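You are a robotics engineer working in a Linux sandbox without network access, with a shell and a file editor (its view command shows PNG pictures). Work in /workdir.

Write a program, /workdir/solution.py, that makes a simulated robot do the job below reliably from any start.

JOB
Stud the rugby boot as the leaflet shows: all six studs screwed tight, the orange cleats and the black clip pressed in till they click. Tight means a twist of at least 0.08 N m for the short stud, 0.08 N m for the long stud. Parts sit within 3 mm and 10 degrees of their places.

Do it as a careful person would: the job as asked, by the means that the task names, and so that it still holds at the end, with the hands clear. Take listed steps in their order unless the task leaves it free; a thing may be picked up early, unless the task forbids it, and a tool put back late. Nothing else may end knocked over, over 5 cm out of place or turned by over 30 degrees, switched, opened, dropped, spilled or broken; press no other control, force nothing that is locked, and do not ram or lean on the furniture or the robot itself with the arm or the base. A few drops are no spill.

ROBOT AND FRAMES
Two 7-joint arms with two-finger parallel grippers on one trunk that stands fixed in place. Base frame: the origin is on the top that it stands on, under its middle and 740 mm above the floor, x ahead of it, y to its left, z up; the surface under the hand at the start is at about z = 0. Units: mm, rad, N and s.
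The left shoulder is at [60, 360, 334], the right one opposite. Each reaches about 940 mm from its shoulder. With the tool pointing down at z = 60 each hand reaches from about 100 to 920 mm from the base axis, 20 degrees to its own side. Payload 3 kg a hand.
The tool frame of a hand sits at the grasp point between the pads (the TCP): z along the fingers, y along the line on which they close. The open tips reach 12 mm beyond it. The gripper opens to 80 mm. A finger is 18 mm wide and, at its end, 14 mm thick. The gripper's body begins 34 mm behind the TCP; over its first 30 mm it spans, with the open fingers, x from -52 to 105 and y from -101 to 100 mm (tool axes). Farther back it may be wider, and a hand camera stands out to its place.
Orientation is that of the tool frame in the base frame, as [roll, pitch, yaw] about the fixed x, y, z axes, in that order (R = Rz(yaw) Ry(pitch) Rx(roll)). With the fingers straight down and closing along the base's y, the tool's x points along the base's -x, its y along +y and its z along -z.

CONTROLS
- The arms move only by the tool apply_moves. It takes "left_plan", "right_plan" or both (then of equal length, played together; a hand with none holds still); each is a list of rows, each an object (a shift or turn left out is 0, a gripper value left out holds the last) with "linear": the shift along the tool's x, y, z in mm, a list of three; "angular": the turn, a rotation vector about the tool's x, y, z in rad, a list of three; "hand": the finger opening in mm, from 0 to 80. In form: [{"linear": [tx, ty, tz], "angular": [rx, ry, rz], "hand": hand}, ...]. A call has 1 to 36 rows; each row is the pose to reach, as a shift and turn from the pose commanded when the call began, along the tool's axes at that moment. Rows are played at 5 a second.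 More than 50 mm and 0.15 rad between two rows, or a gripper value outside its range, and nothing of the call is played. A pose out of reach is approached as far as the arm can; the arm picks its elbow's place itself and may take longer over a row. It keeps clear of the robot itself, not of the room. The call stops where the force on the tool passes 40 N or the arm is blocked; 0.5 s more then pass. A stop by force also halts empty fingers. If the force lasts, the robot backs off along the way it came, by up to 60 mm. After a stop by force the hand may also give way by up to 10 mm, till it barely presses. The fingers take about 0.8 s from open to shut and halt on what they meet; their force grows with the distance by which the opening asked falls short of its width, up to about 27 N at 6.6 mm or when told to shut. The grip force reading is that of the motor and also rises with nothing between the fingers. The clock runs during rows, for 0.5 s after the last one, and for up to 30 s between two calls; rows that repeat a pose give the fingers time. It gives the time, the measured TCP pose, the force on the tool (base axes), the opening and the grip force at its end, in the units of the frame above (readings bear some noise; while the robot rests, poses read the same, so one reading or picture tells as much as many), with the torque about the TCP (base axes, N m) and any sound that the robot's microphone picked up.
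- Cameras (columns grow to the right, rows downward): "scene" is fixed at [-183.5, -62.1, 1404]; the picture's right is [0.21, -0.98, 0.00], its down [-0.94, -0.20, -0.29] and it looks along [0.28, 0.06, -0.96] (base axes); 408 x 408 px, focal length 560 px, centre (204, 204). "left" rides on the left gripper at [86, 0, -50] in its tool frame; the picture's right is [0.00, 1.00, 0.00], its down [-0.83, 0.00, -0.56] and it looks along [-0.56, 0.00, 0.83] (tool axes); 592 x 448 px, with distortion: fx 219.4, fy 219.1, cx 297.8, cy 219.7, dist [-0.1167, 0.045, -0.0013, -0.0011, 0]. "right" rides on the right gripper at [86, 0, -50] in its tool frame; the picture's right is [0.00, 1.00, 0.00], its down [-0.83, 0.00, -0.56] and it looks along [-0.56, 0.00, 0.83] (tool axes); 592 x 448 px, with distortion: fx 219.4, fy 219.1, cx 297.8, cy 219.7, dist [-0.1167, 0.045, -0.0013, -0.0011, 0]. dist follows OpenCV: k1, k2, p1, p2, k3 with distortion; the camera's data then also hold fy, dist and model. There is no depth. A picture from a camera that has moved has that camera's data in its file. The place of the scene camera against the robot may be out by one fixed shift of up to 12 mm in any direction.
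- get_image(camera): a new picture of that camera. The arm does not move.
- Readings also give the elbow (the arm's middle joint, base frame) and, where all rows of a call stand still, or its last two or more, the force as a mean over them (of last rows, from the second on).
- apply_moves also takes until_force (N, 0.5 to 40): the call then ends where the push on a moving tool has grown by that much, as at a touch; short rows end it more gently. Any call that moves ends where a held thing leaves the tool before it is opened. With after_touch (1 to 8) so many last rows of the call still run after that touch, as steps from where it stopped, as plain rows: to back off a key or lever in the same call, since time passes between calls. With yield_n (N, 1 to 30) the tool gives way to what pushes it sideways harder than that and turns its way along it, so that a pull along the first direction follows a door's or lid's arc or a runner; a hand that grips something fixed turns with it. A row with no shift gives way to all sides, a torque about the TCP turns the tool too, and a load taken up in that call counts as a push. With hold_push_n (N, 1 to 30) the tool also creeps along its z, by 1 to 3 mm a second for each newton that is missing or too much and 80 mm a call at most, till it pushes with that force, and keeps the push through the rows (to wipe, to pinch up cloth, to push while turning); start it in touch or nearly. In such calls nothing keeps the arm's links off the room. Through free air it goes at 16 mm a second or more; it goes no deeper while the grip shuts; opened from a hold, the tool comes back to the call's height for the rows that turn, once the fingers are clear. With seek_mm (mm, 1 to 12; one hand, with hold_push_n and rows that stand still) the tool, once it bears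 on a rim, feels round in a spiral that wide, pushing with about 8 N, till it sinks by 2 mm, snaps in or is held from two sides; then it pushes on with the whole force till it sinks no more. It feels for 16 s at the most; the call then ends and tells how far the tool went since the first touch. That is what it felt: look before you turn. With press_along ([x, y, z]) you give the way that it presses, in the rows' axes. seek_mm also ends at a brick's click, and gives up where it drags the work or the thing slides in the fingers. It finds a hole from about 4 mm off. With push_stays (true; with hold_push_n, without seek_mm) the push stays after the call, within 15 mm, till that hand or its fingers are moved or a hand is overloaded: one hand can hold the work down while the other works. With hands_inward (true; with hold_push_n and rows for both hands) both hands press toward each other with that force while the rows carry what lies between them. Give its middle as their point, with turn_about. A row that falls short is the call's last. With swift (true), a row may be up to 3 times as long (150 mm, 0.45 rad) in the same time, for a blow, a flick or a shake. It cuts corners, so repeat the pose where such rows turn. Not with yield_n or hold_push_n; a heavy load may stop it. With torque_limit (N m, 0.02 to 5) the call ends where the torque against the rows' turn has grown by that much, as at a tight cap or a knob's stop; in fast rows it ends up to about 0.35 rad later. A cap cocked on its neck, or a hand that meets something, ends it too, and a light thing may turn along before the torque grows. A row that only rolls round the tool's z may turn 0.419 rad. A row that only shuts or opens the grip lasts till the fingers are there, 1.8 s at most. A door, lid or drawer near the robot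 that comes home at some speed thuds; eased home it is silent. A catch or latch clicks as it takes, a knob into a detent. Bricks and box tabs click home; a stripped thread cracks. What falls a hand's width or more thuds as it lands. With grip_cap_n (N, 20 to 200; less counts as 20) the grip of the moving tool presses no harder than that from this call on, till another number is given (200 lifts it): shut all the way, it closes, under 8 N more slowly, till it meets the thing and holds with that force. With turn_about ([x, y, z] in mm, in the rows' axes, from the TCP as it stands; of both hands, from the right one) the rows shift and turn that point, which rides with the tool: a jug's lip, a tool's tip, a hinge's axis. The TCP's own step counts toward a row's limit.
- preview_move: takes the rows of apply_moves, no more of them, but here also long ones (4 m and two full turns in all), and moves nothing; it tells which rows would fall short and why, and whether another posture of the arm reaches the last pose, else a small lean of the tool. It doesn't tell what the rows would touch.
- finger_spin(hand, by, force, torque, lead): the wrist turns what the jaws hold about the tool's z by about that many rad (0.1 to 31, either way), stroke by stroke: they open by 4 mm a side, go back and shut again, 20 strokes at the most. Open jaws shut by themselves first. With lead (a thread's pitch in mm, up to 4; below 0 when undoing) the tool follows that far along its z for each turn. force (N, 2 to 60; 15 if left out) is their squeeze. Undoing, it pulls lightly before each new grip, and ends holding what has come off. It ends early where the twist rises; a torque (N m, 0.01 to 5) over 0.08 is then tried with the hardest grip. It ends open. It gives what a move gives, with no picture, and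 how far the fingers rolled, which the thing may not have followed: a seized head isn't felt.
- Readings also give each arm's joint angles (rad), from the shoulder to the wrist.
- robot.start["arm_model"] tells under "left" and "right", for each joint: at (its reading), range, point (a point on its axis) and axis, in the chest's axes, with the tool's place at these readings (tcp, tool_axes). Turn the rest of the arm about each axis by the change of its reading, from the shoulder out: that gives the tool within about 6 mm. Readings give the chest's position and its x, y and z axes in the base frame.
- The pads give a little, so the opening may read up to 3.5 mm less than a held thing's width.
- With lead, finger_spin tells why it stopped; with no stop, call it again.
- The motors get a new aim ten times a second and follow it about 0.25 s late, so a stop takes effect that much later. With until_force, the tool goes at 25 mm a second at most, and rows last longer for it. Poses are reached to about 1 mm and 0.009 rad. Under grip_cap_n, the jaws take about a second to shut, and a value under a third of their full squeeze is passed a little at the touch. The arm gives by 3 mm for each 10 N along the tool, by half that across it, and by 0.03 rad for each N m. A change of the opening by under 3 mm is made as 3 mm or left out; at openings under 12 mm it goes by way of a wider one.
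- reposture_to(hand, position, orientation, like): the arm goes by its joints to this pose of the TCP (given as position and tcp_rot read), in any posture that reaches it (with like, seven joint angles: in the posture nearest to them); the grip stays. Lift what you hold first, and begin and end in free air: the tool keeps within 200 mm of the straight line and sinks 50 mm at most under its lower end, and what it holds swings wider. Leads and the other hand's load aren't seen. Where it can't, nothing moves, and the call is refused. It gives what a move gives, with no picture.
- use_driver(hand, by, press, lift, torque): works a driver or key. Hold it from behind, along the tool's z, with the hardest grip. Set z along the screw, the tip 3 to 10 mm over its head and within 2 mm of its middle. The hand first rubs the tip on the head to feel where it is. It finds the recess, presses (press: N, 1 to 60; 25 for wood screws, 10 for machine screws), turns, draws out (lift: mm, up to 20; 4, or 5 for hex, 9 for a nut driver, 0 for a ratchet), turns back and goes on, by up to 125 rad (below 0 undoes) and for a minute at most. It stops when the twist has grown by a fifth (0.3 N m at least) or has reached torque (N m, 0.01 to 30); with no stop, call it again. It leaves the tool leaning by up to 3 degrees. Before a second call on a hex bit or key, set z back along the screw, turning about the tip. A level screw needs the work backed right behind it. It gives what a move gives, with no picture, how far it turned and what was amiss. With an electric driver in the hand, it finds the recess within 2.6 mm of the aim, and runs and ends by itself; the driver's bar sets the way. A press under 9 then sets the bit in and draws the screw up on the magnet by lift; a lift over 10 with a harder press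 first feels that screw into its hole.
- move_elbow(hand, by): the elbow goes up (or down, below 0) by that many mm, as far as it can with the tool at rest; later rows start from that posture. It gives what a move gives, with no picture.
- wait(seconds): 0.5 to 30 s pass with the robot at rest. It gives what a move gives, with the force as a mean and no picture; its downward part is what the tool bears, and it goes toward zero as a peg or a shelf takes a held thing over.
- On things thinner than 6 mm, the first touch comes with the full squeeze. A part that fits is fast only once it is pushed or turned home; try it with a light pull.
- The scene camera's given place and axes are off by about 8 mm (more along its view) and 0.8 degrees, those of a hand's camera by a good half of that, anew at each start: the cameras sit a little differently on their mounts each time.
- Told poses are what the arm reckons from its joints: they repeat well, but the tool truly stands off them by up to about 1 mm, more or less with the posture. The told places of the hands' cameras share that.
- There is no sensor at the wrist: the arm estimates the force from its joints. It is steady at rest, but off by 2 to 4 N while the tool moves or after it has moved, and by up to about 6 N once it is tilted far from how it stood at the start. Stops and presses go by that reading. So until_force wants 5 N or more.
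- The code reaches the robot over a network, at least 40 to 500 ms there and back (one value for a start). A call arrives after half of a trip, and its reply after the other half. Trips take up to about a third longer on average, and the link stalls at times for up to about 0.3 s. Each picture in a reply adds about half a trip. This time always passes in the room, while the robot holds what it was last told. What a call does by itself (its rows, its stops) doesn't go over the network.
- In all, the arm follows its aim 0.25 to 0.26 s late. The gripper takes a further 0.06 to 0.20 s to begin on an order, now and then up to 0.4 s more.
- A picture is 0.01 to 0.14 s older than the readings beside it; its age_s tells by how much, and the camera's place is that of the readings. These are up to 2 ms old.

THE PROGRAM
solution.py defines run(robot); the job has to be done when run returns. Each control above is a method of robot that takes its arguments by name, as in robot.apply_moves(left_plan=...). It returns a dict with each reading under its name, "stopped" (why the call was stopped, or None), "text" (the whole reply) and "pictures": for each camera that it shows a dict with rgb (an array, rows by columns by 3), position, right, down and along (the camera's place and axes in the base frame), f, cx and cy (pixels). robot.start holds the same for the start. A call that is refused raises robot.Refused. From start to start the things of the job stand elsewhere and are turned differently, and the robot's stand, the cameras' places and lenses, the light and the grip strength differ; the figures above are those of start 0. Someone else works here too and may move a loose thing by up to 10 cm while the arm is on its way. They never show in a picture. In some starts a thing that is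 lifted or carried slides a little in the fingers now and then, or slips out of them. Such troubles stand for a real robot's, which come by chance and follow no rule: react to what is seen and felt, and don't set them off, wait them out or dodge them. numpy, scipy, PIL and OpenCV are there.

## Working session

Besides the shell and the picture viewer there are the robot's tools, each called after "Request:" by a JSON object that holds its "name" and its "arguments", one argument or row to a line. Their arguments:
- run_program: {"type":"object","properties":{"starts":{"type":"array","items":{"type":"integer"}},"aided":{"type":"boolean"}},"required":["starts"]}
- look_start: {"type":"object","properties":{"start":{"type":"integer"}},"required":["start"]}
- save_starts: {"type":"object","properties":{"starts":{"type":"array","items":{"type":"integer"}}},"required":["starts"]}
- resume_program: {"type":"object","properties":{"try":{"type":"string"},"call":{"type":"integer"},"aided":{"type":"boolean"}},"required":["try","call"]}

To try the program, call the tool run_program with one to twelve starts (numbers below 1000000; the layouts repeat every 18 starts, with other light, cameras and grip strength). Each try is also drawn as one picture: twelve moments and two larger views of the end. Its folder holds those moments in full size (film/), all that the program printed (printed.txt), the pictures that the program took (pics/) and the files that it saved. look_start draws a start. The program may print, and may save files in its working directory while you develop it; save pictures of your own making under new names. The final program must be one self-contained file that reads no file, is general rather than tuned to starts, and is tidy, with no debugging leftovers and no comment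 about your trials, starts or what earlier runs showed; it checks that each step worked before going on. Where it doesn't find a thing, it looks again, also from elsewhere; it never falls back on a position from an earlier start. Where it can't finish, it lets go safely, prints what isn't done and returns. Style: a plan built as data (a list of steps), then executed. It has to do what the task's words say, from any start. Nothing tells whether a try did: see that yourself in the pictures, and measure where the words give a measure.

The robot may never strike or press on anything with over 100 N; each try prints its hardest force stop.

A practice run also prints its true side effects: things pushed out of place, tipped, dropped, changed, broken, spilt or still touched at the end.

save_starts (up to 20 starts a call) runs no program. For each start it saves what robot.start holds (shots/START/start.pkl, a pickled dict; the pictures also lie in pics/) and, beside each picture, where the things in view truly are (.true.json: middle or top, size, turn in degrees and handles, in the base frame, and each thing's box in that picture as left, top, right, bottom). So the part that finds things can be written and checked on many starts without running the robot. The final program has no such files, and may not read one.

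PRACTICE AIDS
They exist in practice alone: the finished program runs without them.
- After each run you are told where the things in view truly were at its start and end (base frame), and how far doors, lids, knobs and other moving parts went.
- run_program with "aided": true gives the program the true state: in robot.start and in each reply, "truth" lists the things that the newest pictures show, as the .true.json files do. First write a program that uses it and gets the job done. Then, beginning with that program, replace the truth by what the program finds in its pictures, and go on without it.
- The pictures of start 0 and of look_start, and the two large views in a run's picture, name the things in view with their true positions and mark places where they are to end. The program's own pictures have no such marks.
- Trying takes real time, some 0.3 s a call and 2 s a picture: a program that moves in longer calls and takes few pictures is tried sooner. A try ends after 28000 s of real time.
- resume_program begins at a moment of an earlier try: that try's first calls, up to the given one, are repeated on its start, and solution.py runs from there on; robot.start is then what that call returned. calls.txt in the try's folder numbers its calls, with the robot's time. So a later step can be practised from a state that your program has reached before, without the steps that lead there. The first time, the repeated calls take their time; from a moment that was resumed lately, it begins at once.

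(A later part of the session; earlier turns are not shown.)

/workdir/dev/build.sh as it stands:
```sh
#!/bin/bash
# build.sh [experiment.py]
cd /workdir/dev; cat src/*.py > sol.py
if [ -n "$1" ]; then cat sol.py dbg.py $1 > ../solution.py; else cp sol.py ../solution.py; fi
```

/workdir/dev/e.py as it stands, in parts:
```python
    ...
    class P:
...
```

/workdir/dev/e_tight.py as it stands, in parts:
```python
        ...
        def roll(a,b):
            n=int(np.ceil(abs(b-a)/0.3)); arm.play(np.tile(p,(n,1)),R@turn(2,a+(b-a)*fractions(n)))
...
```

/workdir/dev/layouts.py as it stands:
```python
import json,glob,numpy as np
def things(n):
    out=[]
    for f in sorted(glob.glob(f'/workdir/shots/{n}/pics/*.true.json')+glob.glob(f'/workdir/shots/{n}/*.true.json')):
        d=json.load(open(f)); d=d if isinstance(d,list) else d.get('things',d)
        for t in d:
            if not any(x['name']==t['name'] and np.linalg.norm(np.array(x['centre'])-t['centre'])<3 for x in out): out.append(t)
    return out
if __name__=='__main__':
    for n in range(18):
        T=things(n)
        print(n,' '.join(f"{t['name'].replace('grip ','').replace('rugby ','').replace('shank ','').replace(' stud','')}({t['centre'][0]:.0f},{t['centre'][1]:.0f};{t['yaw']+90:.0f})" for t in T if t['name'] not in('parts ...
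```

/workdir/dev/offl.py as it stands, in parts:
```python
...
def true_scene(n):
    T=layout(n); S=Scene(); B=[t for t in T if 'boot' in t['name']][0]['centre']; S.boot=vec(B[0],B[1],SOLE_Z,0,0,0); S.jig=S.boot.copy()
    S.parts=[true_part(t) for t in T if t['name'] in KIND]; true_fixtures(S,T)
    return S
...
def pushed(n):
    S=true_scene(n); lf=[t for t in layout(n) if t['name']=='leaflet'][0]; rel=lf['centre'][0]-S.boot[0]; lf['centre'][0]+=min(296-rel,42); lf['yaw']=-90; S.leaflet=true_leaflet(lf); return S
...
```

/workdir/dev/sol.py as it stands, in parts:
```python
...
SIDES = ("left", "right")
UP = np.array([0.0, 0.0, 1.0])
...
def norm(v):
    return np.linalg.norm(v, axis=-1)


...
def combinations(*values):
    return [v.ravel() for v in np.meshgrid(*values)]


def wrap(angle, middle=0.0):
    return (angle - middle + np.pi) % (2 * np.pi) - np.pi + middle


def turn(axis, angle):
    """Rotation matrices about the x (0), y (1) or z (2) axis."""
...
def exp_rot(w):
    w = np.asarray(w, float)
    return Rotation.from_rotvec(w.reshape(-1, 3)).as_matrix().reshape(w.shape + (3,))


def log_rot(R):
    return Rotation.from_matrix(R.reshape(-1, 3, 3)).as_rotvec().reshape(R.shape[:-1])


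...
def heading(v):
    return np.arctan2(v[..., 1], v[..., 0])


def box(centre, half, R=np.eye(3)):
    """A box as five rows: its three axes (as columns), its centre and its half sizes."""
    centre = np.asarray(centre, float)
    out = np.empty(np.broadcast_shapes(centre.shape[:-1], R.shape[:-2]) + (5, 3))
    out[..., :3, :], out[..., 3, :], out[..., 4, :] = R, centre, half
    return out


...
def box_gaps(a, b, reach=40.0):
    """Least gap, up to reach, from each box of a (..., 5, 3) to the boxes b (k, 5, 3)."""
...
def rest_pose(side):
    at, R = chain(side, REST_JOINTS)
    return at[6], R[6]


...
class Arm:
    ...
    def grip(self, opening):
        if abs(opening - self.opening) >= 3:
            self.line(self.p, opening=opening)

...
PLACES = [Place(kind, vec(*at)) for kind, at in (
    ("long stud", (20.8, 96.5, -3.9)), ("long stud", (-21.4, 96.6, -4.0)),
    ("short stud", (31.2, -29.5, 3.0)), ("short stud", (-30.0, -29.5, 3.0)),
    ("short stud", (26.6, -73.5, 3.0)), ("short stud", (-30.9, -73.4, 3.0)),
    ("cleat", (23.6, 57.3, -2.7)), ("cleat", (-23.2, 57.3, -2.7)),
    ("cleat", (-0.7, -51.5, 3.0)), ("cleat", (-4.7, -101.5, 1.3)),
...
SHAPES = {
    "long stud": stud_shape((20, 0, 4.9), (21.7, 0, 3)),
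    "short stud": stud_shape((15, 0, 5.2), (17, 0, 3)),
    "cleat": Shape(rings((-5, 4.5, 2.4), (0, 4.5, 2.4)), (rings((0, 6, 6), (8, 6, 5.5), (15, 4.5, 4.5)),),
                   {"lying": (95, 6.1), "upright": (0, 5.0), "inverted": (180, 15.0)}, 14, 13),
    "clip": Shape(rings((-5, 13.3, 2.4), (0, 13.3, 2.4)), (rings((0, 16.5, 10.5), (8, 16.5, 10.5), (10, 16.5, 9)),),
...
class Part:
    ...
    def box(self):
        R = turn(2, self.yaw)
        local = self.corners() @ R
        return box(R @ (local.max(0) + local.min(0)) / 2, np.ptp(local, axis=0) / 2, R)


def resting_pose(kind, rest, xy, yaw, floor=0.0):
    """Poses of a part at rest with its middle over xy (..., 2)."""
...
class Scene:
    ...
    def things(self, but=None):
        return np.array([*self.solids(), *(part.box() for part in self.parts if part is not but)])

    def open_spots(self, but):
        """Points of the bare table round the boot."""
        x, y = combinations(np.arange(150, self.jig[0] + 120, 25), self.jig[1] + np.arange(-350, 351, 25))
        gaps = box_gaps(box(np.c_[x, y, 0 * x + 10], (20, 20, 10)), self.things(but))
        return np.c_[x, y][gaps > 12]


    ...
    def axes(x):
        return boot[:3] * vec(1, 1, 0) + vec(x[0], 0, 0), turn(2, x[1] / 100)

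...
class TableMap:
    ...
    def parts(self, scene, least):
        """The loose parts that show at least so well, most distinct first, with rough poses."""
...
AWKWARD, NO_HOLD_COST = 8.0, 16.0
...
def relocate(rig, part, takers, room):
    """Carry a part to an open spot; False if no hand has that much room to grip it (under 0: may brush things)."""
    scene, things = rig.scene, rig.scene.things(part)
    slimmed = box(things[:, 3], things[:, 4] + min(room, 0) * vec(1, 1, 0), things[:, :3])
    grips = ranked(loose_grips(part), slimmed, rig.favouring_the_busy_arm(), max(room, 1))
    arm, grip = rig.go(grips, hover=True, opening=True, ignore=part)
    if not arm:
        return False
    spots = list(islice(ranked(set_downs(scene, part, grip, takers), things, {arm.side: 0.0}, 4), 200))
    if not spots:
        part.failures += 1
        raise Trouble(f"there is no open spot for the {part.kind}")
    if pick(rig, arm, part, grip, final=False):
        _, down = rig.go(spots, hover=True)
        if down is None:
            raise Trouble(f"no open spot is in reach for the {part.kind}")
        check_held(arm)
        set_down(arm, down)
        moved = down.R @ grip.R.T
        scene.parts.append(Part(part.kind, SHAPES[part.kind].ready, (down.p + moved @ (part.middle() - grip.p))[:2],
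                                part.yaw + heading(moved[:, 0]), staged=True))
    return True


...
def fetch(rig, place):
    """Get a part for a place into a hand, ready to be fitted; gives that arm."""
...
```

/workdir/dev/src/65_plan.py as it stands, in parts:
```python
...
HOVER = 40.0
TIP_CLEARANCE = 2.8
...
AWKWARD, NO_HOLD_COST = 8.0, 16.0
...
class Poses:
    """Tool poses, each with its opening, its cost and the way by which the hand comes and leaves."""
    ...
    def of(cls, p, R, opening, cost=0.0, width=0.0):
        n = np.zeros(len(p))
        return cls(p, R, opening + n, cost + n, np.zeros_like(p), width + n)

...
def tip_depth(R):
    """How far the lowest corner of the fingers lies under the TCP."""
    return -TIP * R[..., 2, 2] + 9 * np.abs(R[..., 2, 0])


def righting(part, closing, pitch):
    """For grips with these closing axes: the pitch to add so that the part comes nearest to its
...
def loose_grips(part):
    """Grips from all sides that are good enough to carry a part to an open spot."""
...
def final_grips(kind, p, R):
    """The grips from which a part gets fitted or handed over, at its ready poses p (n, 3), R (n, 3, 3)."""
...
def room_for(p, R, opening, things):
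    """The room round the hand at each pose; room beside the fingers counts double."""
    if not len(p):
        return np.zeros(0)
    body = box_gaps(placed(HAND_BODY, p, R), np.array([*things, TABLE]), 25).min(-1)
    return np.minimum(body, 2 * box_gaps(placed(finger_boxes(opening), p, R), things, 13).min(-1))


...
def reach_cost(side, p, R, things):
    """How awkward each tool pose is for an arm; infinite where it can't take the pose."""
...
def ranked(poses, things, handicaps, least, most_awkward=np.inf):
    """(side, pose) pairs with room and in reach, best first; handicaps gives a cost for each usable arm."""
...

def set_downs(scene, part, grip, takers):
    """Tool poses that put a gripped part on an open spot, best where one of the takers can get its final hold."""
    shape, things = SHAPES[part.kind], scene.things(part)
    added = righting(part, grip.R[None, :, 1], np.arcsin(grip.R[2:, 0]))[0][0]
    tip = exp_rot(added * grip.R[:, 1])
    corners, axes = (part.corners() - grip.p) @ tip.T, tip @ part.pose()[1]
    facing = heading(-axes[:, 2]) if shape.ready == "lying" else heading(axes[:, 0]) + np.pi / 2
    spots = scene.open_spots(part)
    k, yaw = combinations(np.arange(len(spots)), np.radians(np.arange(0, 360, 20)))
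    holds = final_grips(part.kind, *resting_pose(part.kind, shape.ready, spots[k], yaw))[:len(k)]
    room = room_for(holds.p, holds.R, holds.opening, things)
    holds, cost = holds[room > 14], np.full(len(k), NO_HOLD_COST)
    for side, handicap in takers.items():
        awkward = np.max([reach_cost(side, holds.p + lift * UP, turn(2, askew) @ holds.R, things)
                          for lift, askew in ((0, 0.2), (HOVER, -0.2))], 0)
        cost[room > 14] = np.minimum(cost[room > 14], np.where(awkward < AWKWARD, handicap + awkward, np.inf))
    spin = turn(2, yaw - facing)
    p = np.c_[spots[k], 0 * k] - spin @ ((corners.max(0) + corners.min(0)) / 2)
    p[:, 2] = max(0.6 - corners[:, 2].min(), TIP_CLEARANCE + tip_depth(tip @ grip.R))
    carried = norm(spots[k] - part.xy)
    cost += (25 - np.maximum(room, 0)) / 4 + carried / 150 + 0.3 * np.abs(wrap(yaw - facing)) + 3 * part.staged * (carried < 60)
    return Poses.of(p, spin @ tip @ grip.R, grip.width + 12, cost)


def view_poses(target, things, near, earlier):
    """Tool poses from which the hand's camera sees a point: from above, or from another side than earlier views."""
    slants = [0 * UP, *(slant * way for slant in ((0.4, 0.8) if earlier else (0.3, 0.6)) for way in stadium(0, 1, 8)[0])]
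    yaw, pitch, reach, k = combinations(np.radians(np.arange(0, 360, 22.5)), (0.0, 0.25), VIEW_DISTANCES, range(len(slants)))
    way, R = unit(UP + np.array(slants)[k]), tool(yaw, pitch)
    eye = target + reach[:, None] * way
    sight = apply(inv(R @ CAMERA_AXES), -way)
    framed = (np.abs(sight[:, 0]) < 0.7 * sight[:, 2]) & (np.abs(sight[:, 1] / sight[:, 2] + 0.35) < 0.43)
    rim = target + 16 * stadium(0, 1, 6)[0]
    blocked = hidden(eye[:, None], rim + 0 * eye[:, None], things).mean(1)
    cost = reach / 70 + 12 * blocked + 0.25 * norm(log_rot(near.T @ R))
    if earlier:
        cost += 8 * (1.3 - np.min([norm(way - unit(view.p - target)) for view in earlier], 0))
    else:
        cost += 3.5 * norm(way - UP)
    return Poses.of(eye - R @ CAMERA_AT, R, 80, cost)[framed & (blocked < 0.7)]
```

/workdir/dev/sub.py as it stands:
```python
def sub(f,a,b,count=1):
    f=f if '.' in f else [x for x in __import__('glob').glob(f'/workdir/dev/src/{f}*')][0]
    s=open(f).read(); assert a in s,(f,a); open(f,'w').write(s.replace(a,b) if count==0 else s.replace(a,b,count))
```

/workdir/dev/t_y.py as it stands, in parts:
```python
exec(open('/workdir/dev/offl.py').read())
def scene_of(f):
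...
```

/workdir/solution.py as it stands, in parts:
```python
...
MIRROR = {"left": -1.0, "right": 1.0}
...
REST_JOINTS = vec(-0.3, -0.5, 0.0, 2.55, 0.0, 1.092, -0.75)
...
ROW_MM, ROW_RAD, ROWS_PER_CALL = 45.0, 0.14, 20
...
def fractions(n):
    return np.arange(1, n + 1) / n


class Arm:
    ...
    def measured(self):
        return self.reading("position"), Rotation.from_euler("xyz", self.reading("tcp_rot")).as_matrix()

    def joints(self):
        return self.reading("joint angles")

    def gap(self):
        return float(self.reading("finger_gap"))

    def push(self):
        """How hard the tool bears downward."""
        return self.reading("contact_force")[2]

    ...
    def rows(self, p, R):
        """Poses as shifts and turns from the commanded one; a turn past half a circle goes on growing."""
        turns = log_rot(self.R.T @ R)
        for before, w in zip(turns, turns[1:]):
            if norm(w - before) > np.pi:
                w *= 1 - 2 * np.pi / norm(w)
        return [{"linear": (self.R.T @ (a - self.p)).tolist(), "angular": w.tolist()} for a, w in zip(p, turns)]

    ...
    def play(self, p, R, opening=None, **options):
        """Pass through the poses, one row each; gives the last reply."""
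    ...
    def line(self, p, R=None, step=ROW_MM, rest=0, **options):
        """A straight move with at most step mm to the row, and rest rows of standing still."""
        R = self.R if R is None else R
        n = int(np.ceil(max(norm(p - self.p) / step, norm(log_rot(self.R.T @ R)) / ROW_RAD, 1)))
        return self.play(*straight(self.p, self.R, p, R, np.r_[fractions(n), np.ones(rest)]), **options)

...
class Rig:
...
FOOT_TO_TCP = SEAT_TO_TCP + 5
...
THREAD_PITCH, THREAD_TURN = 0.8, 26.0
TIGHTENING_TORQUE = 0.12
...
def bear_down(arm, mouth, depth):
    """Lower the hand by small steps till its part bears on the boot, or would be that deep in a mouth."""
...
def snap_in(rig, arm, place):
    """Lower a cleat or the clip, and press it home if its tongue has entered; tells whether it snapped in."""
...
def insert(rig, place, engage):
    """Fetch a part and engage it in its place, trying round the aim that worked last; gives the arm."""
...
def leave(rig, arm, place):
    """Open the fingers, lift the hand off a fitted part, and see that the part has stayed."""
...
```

```bash
cd /workdir/dev; cp -r src bak/src033; grep -n "staged" src/*.py; python3 - <<'E'
from sub import sub
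sub('50','    staged: bool = False\n','    moves: int = 0\n')
sub('65','PITCHES = np.r_[-0.66:-0.3:0.04, -0.28:0.9:0.07]','PITCHES = np.r_[-0.66:-0.3:0.04, -0.28:0.85:0.07, 0.92:1.1:0.05]')
sub('65','''    holds, cost = holds[room > 14], np.full(len(k), NO_HOLD_COST)
''','''    holds, cost = holds[room > 14], np.full(len(k), np.inf)
''')
sub('65','''    spin = turn(2, yaw - facing)
''','''    off_a_hold = np.abs(wrap(yaw[:, None] - np.unique(yaw[cost < np.inf]))).min(1, initial=np.pi)
    cost = np.minimum(cost, NO_HOLD_COST + 3 * off_a_hold)
    spin = turn(2, yaw - facing)
''')
sub('65','3 * part.staged * (carried < 60)','3 * part.moves * (carried < 60)')
sub('75','not part.staged','not part.moves')
sub('80','staged=True))','moves=part.moves + 1))')
sub('80','part.staged else','part.moves else')
sub('80','''    if relocate(rig, part, takers, 4.0):
        return
    if not scene.leaflet_slid and (foot[:2] - part.xy) @ axes[:2, 0] < 150:
''','''    if (part.moves < 3 or scene.leaflet_slid) and relocate(rig, part, takers, 4.0):
        return
    if not scene.leaflet_slid and (part.moves >= 3 or (foot[:2] - part.xy) @ axes[:2, 0] < 150):
''')
E
grep -n "staged\|replace(" src/*.py; cat src/63_match.py | sed -n 60,92p; cat truthrig.py | head -30
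```

```text
src/50_parts.py:60:    staged: bool = False
src/65_plan.py:165:    cost += (25 - np.maximum(room, 0)) / 4 + carried / 150 + 0.3 * np.abs(wrap(yaw - facing)) + 3 * part.staged * (carried < 60)
src/75_look.py:76:            return min(parts, key=lambda part: (part.failures, not part.staged, part.seen_by is None))
src/80_handle.py:64:                                part.yaw + heading(moved[:, 0]), staged=True))
src/80_handle.py:150:            inspect(rig, part, {options[0][0]: 0.0} if options and part.staged else rig.favouring_the_busy_arm())
src/62_find.py:54:        screens = np.array([thing for thing in replace(scene, bins=[]).tall_things() if top(thing) > 20])
src/62_find.py:110:                    found.append((peaks[i, j], replace(part, floor=scene.floor(part.xy))))
src/63_match.py:73:                replace(part, xy=guess.xy + vec(i, j) * FINE - reach))
src/63_match.py:77:            score, part = max((tried(replace(part, yaw=part.yaw + k * step)) for k in range(-2, 3)), key=lambda f: f[0])
src/63_match.py:80:    found = sorted((tried(replace(guess, rest=rest, yaw=yaw)) for rest in rests for yaw in yaws), key=lambda f: -f[0])
src/75_look.py:103:        scene.parts = [replace(seen, seen_by=views[0].side, floor=scene.floor(seen.xy)), *others]
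    return cv2.matchTemplate(seen, pattern, cv2.TM_CCORR) - weight * (fill * fill).sum() / 4000


def match_part(views, scene, guess, reach, rests, yaws):
    """The pose near a guess in which a part best explains the views, its score and its lead over other poses."""
    half = 42 if guess.kind == "clip" else 26
    seen = [evidence(view, scene, guess, half + reach) for view in views]

    def tried(part):
        first, *others = (agreement(part, view.p, image, half) for view, image in zip(views, seen))
        score = (first + sum(ndimage.maximum_filter(other, 3) for other in others)) / len(views)
        i, j = np.unravel_index(score.argmax(), score.shape)
        return (score[i, j] * (1 if part.rest == SHAPES[part.kind].ready else RARE_REST),
                replace(part, xy=guess.xy + vec(i, j) * FINE - reach))

    def refined(part, steps):
        for step in steps:
            score, part = max((tried(replace(part, yaw=part.yaw + k * step)) for k in range(-2, 3)), key=lambda f: f[0])
        return score, part

    found = sorted((tried(replace(guess, rest=rest, yaw=yaw)) for rest in rests for yaw in yaws), key=lambda f: -f[0])
    distinct = []
    for _, part in found:
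        if len(distinct) < 4 and not any(alike(part, other) for _, other in distinct):
            distinct.append(refined(part, (0.06,)))
    (lead, best), *rivals = sorted(distinct, key=lambda f: -f[0])
    return *refined(best, (0.025,))[::-1], lead - max((score for score, _ in rivals), default=0)


def alike(a, b):
    """Whether two parts rest the same way, near enough."""
    period = 2 if a.rest in ("upright", "inverted") else 1
    return a.rest == b.rest and (abs(wrap(period * (a.yaw - b.yaw))) < 0.6 or period == 2 and "stud" in a.kind)
def boot_boxes(B, yaw=0.0):
    return placed(np.array([span((-48,48),(-117,123),(0,12)), span((-44,44),(-124,5),(12,127)), span((-38,38),(5,124),(12,125))]), vec(B[0],B[1],0), turn(2,yaw))
def true_boxes(things):
    out=[span((-200,900),(-900,900),(-50,0))]
    for t in things:
        c=vec(*t['centre']); yaw=np.radians(t['yaw'])
        if t['name']=='rugby boot': out+=list(boot_boxes(c))
        elif t['name']=='leaflet':
            out+=list(placed(box((-30+27,0,132-13.6),(31,211,149),turn(1,np.radians(27)))[None],c*vec(1,1,0),turn(2,yaw+np.pi/2)))
        elif t['name'] in('parts bin','stud holder','cleat holder','clipboard','shank clip'): out.append(box(c,vec(*t['size'])/2,turn(2,yaw)))
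        else: out.append(box(c,vec(t['size'][0],t['size'][2],t['size'][1])/2,turn(2,yaw)))
    return np.array(out)
class Rig:
    def __init__(s,robot):
        s.robot=robot; s.last=robot.start; s.calls=0; s.things=[]; s.note(robot.start)
        s.arms={h:Arm(s,h) for h in SIDES}
    def note(s,r):
        for t in r.get('truth') or []:
            if t['name'].split()[-1] in('stud','cleat','clip') and t['centre'][2]>25: continue
            same=[x for x in s.things if x['name']==t['name'] and norm(vec(*x['centre'])-t['centre'])<12]
            s.things=[x for x in s.things if not any(x is y for y in same)]+[t]
    def call(s,name,**k):
        s.last=getattr(s.robot,name)(**k); s.calls+=1
        if s.last['stopped'] or extra(s.last): print('   reply',s.calls,name,[e[:110] for e in extra(s.last)])
        return s.last
    def look(s,side,tag='v'):
        r=s.robot.get_image(camera=side); s.calls+=1; s.note(r); dump(s,side,r,tag); return r
    def other(s,arm): return s.arms['left' if arm.side=='right' else 'right']
    def obstacles(s,arm,ignore=()):
        return np.vstack([TRUNK,true_boxes([t for t in s.things if not any(t is i for i in ignore)]),s.other(arm).boxes()])
```

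```bash
cd /workdir/dev; ./build.sh; cat > t_sim.py <<'E'
exec(open('/workdir/dev/offl.py').read())
from multiprocessing import Pool
class A:
    def __init__(s,side): s.side=side; s.R=rest_pose(side)[1]; s.p=rest_pose(side)[0]
class SimRig:
    def __init__(s,S): s.scene=S; s.arms={k:A(k) for k in SIDES}; s.busy='left'; s.log=[]
    def favouring_the_busy_arm(s): return {k:1.0*(k!=s.busy) for k in SIDES}
    def go(s,options,**k):
        for side,pose in options: s.busy=side; return s.arms[side],pose
        return None,None
def inspect(rig,part,h): part.seen_by='left'
def pick(rig,arm,part,grip,final):
    rig.scene.parts.remove(part)
    if not final: rig.log.append('%s%.0f'%(arm.side[0],grip.cost))
    return True
def check_held(*a): pass
def set_down(arm,down): RIG.log[-1]+='>%.0f'%down.cost; RIG.pending=True
def hand_over(rig,arm,kind): return arm
def make_room(rig): rig.scene.leaflet=pushed(rig.n).leaflet; rig.scene.leaflet_slid=True; rig.log.append('PUSH')
def one(job):
    global RIG
    n,seed=job; rng=np.random.default_rng(seed*100+n); S=true_scene(n); rig=RIG=SimRig(S); rig.n=n; t0=time.time()
    rng.shuffle(S.parts)
    if seed:
        for part in rng.choice(S.parts,min(3,len(S.parts)),replace=False):
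            for _ in range(50):
                q=replace(part,xy=part.xy+rng.uniform(-70,70,2),yaw=rng.uniform(-np.pi,np.pi),floor=0.0)
                if box_gaps(q.box(),S.things(part))>8 and q.xy[0]>100: part.xy,part.yaw,part.floor=q.xy,q.yaw,0.0; break
    out=''
    for place in PLACES:
        if not any(p.kind==place.kind for p in S.parts): continue
        rig.log=[]; bad=''
        for k in range(2):
            try: fetch(rig,place); break
            except Trouble as t: bad+=f' TROUBLE({t})'
        S.fitted.append(place)
        out+=f" {place.kind[:3]}[{' '.join(rig.log)}]"+bad
    return f'L{n}/{seed} {time.time()-t0:.0f}s'+out
with Pool(2) as P:
    for s in P.imap(one,eval(sys.argv[1])): print(s[:420],flush=True)
E
time python3 t_sim.py "[(n,0) for n in range(18)]"
```

```text
L0/0 23s lon[r2>5] lon[r6>8] sho[r10>5] sho[l14>21 r4>22 r4>25 PUSH r4>28 r4>15] sho[r3>4] sho[r4>5] cle[r9>15] cle[l7>10] cle[l7>11] cle[r4>5] cli[l9>13]
L1/0 19s lon[r3>7] lon[r3>4] sho[r2>2] sho[r2>3] sho[r13>5] sho[r2>2] cle[r22>6] cle[l9>6] cle[l2>5] cli[l12>8]
L2/0 23s lon[r3>2] lon[PUSH r7>4] sho[r10>3] sho[r3>3] sho[r4>3] sho[r2>4] cle[r2>2] cle[l16>5] cle[r3>3] cle[] cli[]
L3/0 21s lon[l5>5] lon[r4>7] sho[r7>4] sho[r5>3] sho[l4>5] sho[r3>3] cle[r3>6] cle[l4>2] cle[l5>3] cle[] cli[r18>4]
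L4/0 19s lon[] lon[l5>4] sho[r2>2] sho[PUSH r5>4] sho[r2>3] sho[r2>3] cle[r7>4] cle[l3>3] cle[l5>5] cle[] cli[l3>2]
L5/0 23s lon[] lon[r5>5] sho[l3>6] sho[r3>5] sho[l14>5] sho[PUSH l7>4] cle[r2>3] cle[l5>4] cle[l6>3] cle[l8>3] cli[]
L6/0 14s lon[r3>3] lon[PUSH l5>3] sho[l3>6] sho[l4>3] sho[l4>5] sho[l7>5] cle[l8>4] cle[] cle[] cle[l2>3] cli[r11>4]
L7/0 18s lon[l6>5] lon[r5>4] sho[l8>5] sho[PUSH] sho[l5>6] sho[r7>5] cle[r24>6] cle[] cle[] cle[l11>4] cli[]
L8/0 16s lon[l4>7] lon[l6>8] sho[r3>5] sho[r6>5] sho[r4>5] sho[l6>11] cle[r5>7] cle[r15>5] cle[l13>11] cle[] cli[r3>6]
L9/0 17s lon[] lon[r3>10] sho[PUSH l7>6] sho[r5>7] sho[r3>6] sho[l4>6] cle[r4>5] cle[l8>9] cle[l3>6] cle[r8>7] cli[l4>3]
L10/0 16s lon[r5>5] lon[r4>5] sho[l5>2] sho[l3>6] sho[l7>6] sho[l7>3] cle[] cle[] cle[l7>4] cle[l3>2] cli[]
L11/0 18s lon[r2>5] lon[r3>6] sho[l4>5] sho[r5>5] sho[l8>4] sho[PUSH l7>4] cle[] cle[r4>6] cle[l9>4] cle[] cli[]
L12/0 20s lon[] lon[r10>7] sho[PUSH l6>5] sho[r2>2] sho[l2>5] sho[r3>2] cle[] cle[] cle[l6>2] cle[l15>5] cli[l3>3]
L13/0 15s lon[PUSH l9>4] lon[l5>3] sho[l6>3] sho[] sho[r4>2] sho[r4>4] cle[r4>5] cle[] cle[] cle[r6>5] cli[r5>4]
L14/0 17s lon[l5>5] lon[l4>3] sho[] sho[] sho[] sho[l5>5] cle[r15>4] cle[r13>4] cle[PUSH r3>4] cle[r3>5] cli[l2>2]
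L15/0 26s lon[l7>14] lon[l7>14] sho[r3>3] sho[r6>25 r4>27 r4>27 PUSH r3>14] sho[r6>14] sho[r14>6] cle[l3>5] cle[] cle[l6>9] cle[l6>9] cli[r10>7]
L16/0 19s lon[r3>4] lon[] sho[l3>5] sho[r4>3] sho[l4>6] sho[l5>3] cle[] cle[PUSH l9>4] cle[l4>4] cle[r8>4] cli[]
L17/0 17s lon[r3>4] lon[r16>6] sho[r4>2] sho[r13>4] sho[l5>6] sho[r3>2] cle[r8>6] cle[r3>3] cle[] cle[r4>3] cli[l7>4]
real	2m58.755s
user	5m21.825s
sys	0m16.006s
```

```bash
cd /workdir/dev; python3 - <<'E'
from sub import sub
sub('80','''    if (part.moves < 3 or scene.leaflet_slid) and relocate(rig, part, takers, 4.0):
        return
    if not scene.leaflet_slid and (part.moves >= 3 or (foot[:2] - part.xy) @ axes[:2, 0] < 150):
''','''    crowded = part.moves > 1 and not scene.leaflet_slid
    if not crowded and relocate(rig, part, takers, 4.0):
        return
    if crowded or not scene.leaflet_slid and (foot[:2] - part.xy) @ axes[:2, 0] < 150:
''')
E
./build.sh; time python3 t_sim.py "[(n,s) for n in (0,15,1,8,9) for s in (1,2,3,4)]+[(n,1) for n in (2,3,4,5,6,7,10,11,12,13,14,16,17)]" | sed -E 's/ [a-z]{3}\[[lr]?[0-9]*>?[0-9]*\]//g'
```

```text
L0/1 26s sho[l14>21 r4>22 PUSH r4>25 r4>28 l3>10]
L0/2 24s cle[PUSH r7>7]
L0/3 24s sho[l14>21 r4>22 PUSH r4>25 r4>28 r4>15]
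L0/4 22s cle[PUSH r8>10]
L15/1 26s cli[PUSH r10>7]
L15/2 20s cle[l6>26 l3>27 PUSH l3>12]
L15/3 23s sho[r6>25 r4>27 PUSH r4>11]
L15/4 22s cle[l6>26 l5>25 PUSH l3>12]
L1/1 16s
L1/2 16s cli[PUSH r3>7]
L1/3 13s
L1/4 15s
L8/1 14s
L8/2 18s
L8/3 17s
L8/4 15s
L9/1 21s sho[PUSH r7>5]
L9/2 17s
L9/3 15s sho[PUSH r7>6]
L9/4 17s sho[PUSH r7>6]
L2/1 19s lon[PUSH l7>6]
L3/1 18s
L4/1 17s sho[PUSH r5>4]
L5/1 23s sho[PUSH l7>4]
L6/1 15s lon[PUSH l5>3]
L7/1 18s sho[PUSH]
L10/1 17s
L11/1 16s sho[PUSH l7>4]
L12/1 17s sho[PUSH r6>4]
L13/1 16s lon[PUSH l7>4]
L14/1 17s cle[PUSH r4>4]
L16/1 18s cle[PUSH l9>4]
L17/1 16s
real	5m5.836s
user	9m27.788s
sys	0m29.861s
```

```bash
cd /workdir/dev; python3 - <<'E'
from sub import sub
s=open('src/65_plan.py').read()
a=s.index('def set_downs'); b=s.index('def view_poses')
s=s[:a]+'''def stages(scene, part, takers):
    """Open spots and yaws for a part, with costs: low where one of the takers can get its final hold,
    and elsewhere lower the nearer the yaw is to that of such a hold."""
    things, spots = scene.things(part), scene.open_spots(part)
    k, yaw = combinations(np.arange(len(spots)), np.radians(np.arange(0, 360, 20)))
    holds = final_grips(part.kind, *resting_pose(part.kind, SHAPES[part.kind].ready, spots[k], yaw))[:len(k)]
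    room = room_for(holds.p, holds.R, holds.opening, things)
    holds, cost = holds[room > 14], np.full(len(k), np.inf)
    for side, handicap in takers.items():
        awkward = np.max([reach_cost(side, holds.p + lift * UP, turn(2, askew) @ holds.R, things)
                          for lift, askew in ((0, 0.2), (HOVER, -0.2))], 0)
        cost[room > 14] = np.minimum(cost[room > 14], np.where(awkward < AWKWARD, handicap + awkward, np.inf))
    off_a_hold = np.abs(wrap(yaw[:, None] - np.unique(yaw[cost < np.inf]))).min(1, initial=np.pi)
    carried = norm(spots[k] - part.xy)
    return spots[k], yaw, (np.minimum(cost, NO_HOLD_COST + 3 * off_a_hold) + (25 - np.maximum(room, 0)) / 4
                           + carried / 150 + 3 * part.moves * (carried < 60))


def set_downs(part, grip, spots, yaw, cost):
    """Tool poses that put a gripped part on these spots at these yaws, as near to its ready rest as may be."""
    added = righting(part, grip.R[None, :, 1], np.arcsin(grip.R[2:, 0]))[0][0]
    tip = exp_rot(added * grip.R[:, 1])
    corners, axes = (part.corners() - grip.p) @ tip.T, tip @ part.pose()[1]
    facing = heading(-axes[:, 2]) if SHAPES[part.kind].ready == "lying" else heading(axes[:, 0]) + np.pi / 2
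    spin = turn(2, yaw - facing)
    p = np.c_[spots, 0 * yaw] - spin @ ((corners.max(0) + corners.min(0)) / 2)
    p[:, 2] = max(0.6 - corners[:, 2].min(), TIP_CLEARANCE + tip_depth(tip @ grip.R))
    return Poses.of(p, spin @ tip @ grip.R, grip.width + 12, cost + 0.3 * np.abs(wrap(yaw - facing)))


def promising_first(grips, downs):
    """The grips again; but of the first few kinds, those lead after which the part can be laid for a final hold."""
    judged, later = [], []
    for side, grip in islice(grips, 400):
        if len(judged) < 6 and not any(side == s and norm(log_rot(R.T @ grip.R)) < 0.5 for s, R in judged):
            judged.append((side, grip.R))
            if any(down.cost < NO_HOLD_COST + 2 for _, down in islice(downs(side, grip), 1)):
                yield side, grip
                continue
        later.append((side, grip))
    yield from later


'''+s[b:]
open('src/65_plan.py','w').write(s)
sub('80','''    grips = ranked(loose_grips(part), slimmed, rig.favouring_the_busy_arm(), max(room, 1))
    arm, grip = rig.go(grips, hover=True, opening=True, ignore=part)
    if not arm:
        return False
    spots = list(islice(ranked(set_downs(scene, part, grip, takers), things, {arm.side: 0.0}, 4), 200))
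''','''    targets = stages(scene, part, takers)

    def downs(side, grip):
        return ranked(set_downs(part, grip, *targets), things, {side: 0.0}, 4)

    grips = ranked(loose_grips(part), slimmed, rig.favouring_the_busy_arm(), max(room, 1))
    arm, grip = rig.go(promising_first(grips, downs), hover=True, opening=True, ignore=part)
    if not arm:
        return False
    spots = list(islice(downs(arm.side, grip), 200))
''')
E
./build.sh; time python3 t_sim.py "[(n,s) for n in (0,15) for s in (0,1,2,3,4)]"
```

```text
L0/0 19s lon[r2>5] lon[r6>8] sho[r10>5] sho[r11>10] sho[r3>5] sho[l8>12] cle[r9>15] cle[PUSH l7>10] cle[l7>11] cle[r4>5] cli[l9>13]
L0/1 17s lon[r6>7] lon[r2>6] sho[r3>5] sho[r8>6] sho[r11>15] sho[r2>7] cle[r9>15] cle[l8>5] cle[PUSH l7>11] cle[] cli[l9>13]
L0/2 20s lon[r2>5] lon[r4>8] sho[l12>10] sho[r5>6] sho[l10>5] sho[l8>12] cle[PUSH r7>7] cle[r9>15] cle[l7>11] cle[r4>5] cli[l5>7]
L0/3 16s lon[r2>5] lon[r6>8] sho[r3>5] sho[r11>15] sho[r8>6] sho[r4>9] cle[r4>9] cle[r9>15] cle[PUSH l8>9] cle[r5>6] cli[l4>8]
L0/4 17s lon[r2>5] lon[r4>7] sho[l4>12] sho[l10>5] sho[] sho[l8>12] cle[r7>6] cle[PUSH r8>10] cle[r4>5] cle[r5>6] cli[l9>13]
L15/0 22s lon[l7>14] lon[l7>14] sho[r3>3] sho[r7>11] sho[r6>14] sho[r14>5] cle[l3>15] cle[] cle[l6>9] cle[l10>11] cli[PUSH r10>7]
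L15/1 24s lon[l7>8] lon[l7>8] sho[r14>9] sho[r3>3] sho[r5>11] sho[r6>14] cle[l6>6] cle[l3>7] cle[l10>10] cle[r4>10] cli[PUSH r10>7]
L15/2 18s lon[l7>14] lon[l7>14] sho[r3>3] sho[r6>14] sho[r6>10] sho[r6>15] cle[l6>7] cle[] cle[l3>10] cle[r8>11] cli[PUSH r10>7]
L15/3 22s lon[l7>14] lon[l7>15] sho[r4>3] sho[r14>5] sho[r7>11] sho[r6>14] cle[l3>15] cle[l10>16] cle[] cle[l6>10] cli[PUSH r6>6]
L15/4 22s lon[r7>13] lon[l7>14] sho[r14>9] sho[r6>14] sho[r6>10] sho[r3>3] cle[l10>13] cle[l3>14] cle[] cle[l6>10] cli[PUSH r10>16]
real	1m38.914s
user	3m4.160s
sys	0m9.578s
```

```bash
cd /workdir/dev; python3 - <<'E'
from sub import sub
sub('85','THREAD_PITCH, THREAD_TURN = 0.8, 26.0\nTIGHTENING_TORQUE = 0.12\n','THREAD_PITCH, FREE_TURN, LEAST_TURN = 0.8, 26.0, 32.0\nSTROKE, HEX_FACE = np.pi, np.pi / 3\nTIGHTENING_TORQUE = 0.12\n')
sub('85','''def snap_in(rig, arm, place):
    """Lower a cleat or the clip, and press it home if its tongue has entered; tells whether it snapped in."""
    start, free, mouth = arm.p, arm.push(), rig.scene.mouth(place)
    bear_down(arm, mouth, 9)
    if arm.measured()[0][2] - mouth[2] < FOOT_TO_TCP - 1.5:
''','''def snap_in(rig, arm, place, touches):
    """Lower a cleat or the clip, and press it home if it sinks deeper than on the rim; tells whether it snapped in."""
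    start, free, mouth = arm.p, arm.push(), rig.scene.mouth(place)
    bear_down(arm, mouth, 9)
    touches.append(arm.measured()[0][2] - mouth[2])
    if touches[-1] < max(touches) - 2.5:
''')
sub('85','leave(rig, insert(rig, place, snap_in), place)','leave(rig, insert(rig, place, partial(snap_in, touches=[FOOT_TO_TCP + 1])), place)')
sub('85','''def tighten(rig, arm, place):
    """Turn a stud down its thread; tells whether its twist rose to the tightening torque at the thread's end."""
    for _ in range(5):
''','''def wind_back(arm, place):
    """Open the fingers, and turn back by whole faces of the stud till the wrist has room for a stroke."""
    arm.grip(SHAPES[place.kind].grip_width + 10)
    back = MIRROR[arm.side] * (REST_JOINTS[6] - arm.joints()[6]) - STROKE / 2
    arm.roll(HEX_FACE * round(back / HEX_FACE))


def run_down(rig, arm, place):
    """Turn a stud down the free part of its thread, with the hand kept on the socket's axis."""
    wind_back(arm, place)
    while rig.turned[place] < FREE_TURN:
        arm.line(arm.p - UP * THREAD_PITCH * STROKE / (2 * np.pi))
        arm.grip(0)
        if arm.gap() < 1.5 or arm.roll(STROKE, torque_limit=2 * TIGHTENING_TORQUE)["stopped"]:
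            break
        rig.turned[place] += STROKE
        wind_back(arm, place)


def tighten(rig, arm, place):
    """Turn a stud home; tells whether its twist rose to the tightening torque at the thread's end."""
    for _ in range(5):
''')
sub('85','rig.turned[place] > THREAD_TURN','rig.turned[place] > LEAST_TURN')
sub('85','    tight = tighten(rig, arm, place)\n','    run_down(rig, arm, place)\n    tight = tighten(rig, arm, place)\n')
sub('30','ROW_MM, ROW_RAD, ROWS_PER_CALL = 45.0, 0.14, 20','ROW_MM, ROW_RAD, ROW_ROLL, ROWS_PER_CALL = 45.0, 0.14, 0.3, 20')
sub('30','''    def settle(self''','''    def roll(self, angle, **options):
        """A turn about the tool's own z."""
        n = int(abs(angle) / ROW_ROLL) + 1
        return self.play(np.tile(self.p, (n, 1)), self.R @ turn(2, angle * fractions(n)), **options)

    def settle(self''')
E
sed -i 's/^THREAD_TURN.*//' e_full.py; cat log.py e_full.py > e.py; ./build.sh e.py; python3 -c "
exec(open('/workdir/solution.py').read())
class R: 
    start={'left_position':[1,2,3],'left_tcp_rot':[3.14,0,3.14],'right_position':[1,2,3],'right_tcp_rot':[3.14,0,3.14]}
r=Rig(R()); a=r.arms['left']
for ang in (np.pi,-np.pi,-4.19,0,-2.09):
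    n=int(abs(ang)/.3)+1
    print(np.array([x['angular'] for x in a.rows(np.tile(a.p,(n,1)),a.R@turn(2,ang*fractions(n)))])[-2:].round(3).tolist())
"; sed -n 1,58p src/10_geom.py | grep -A12 "def log_rot"
```

```text
[[-0.0, -0.0, 2.856], [0.0, 0.0, 3.142]]
[[-0.0, 0.0, -2.856], [0.0, -0.0, -3.142]]
[[0.0, -0.0, -3.891], [0.0, -0.0, -4.19]]
[[0.0, 0.0, 0.0]]
[[-0.0, 0.0, -1.791], [-0.0, 0.0, -2.09]]
def log_rot(R):
    return Rotation.from_matrix(R.reshape(-1, 3, 3)).as_rotvec().reshape(R.shape[:-1])


def inv(R):
    return np.swapaxes(R, -1, -2)


def apply(R, v):
    return (R @ np.asarray(v, float)[..., None])[..., 0]


def frame(z, x):
```

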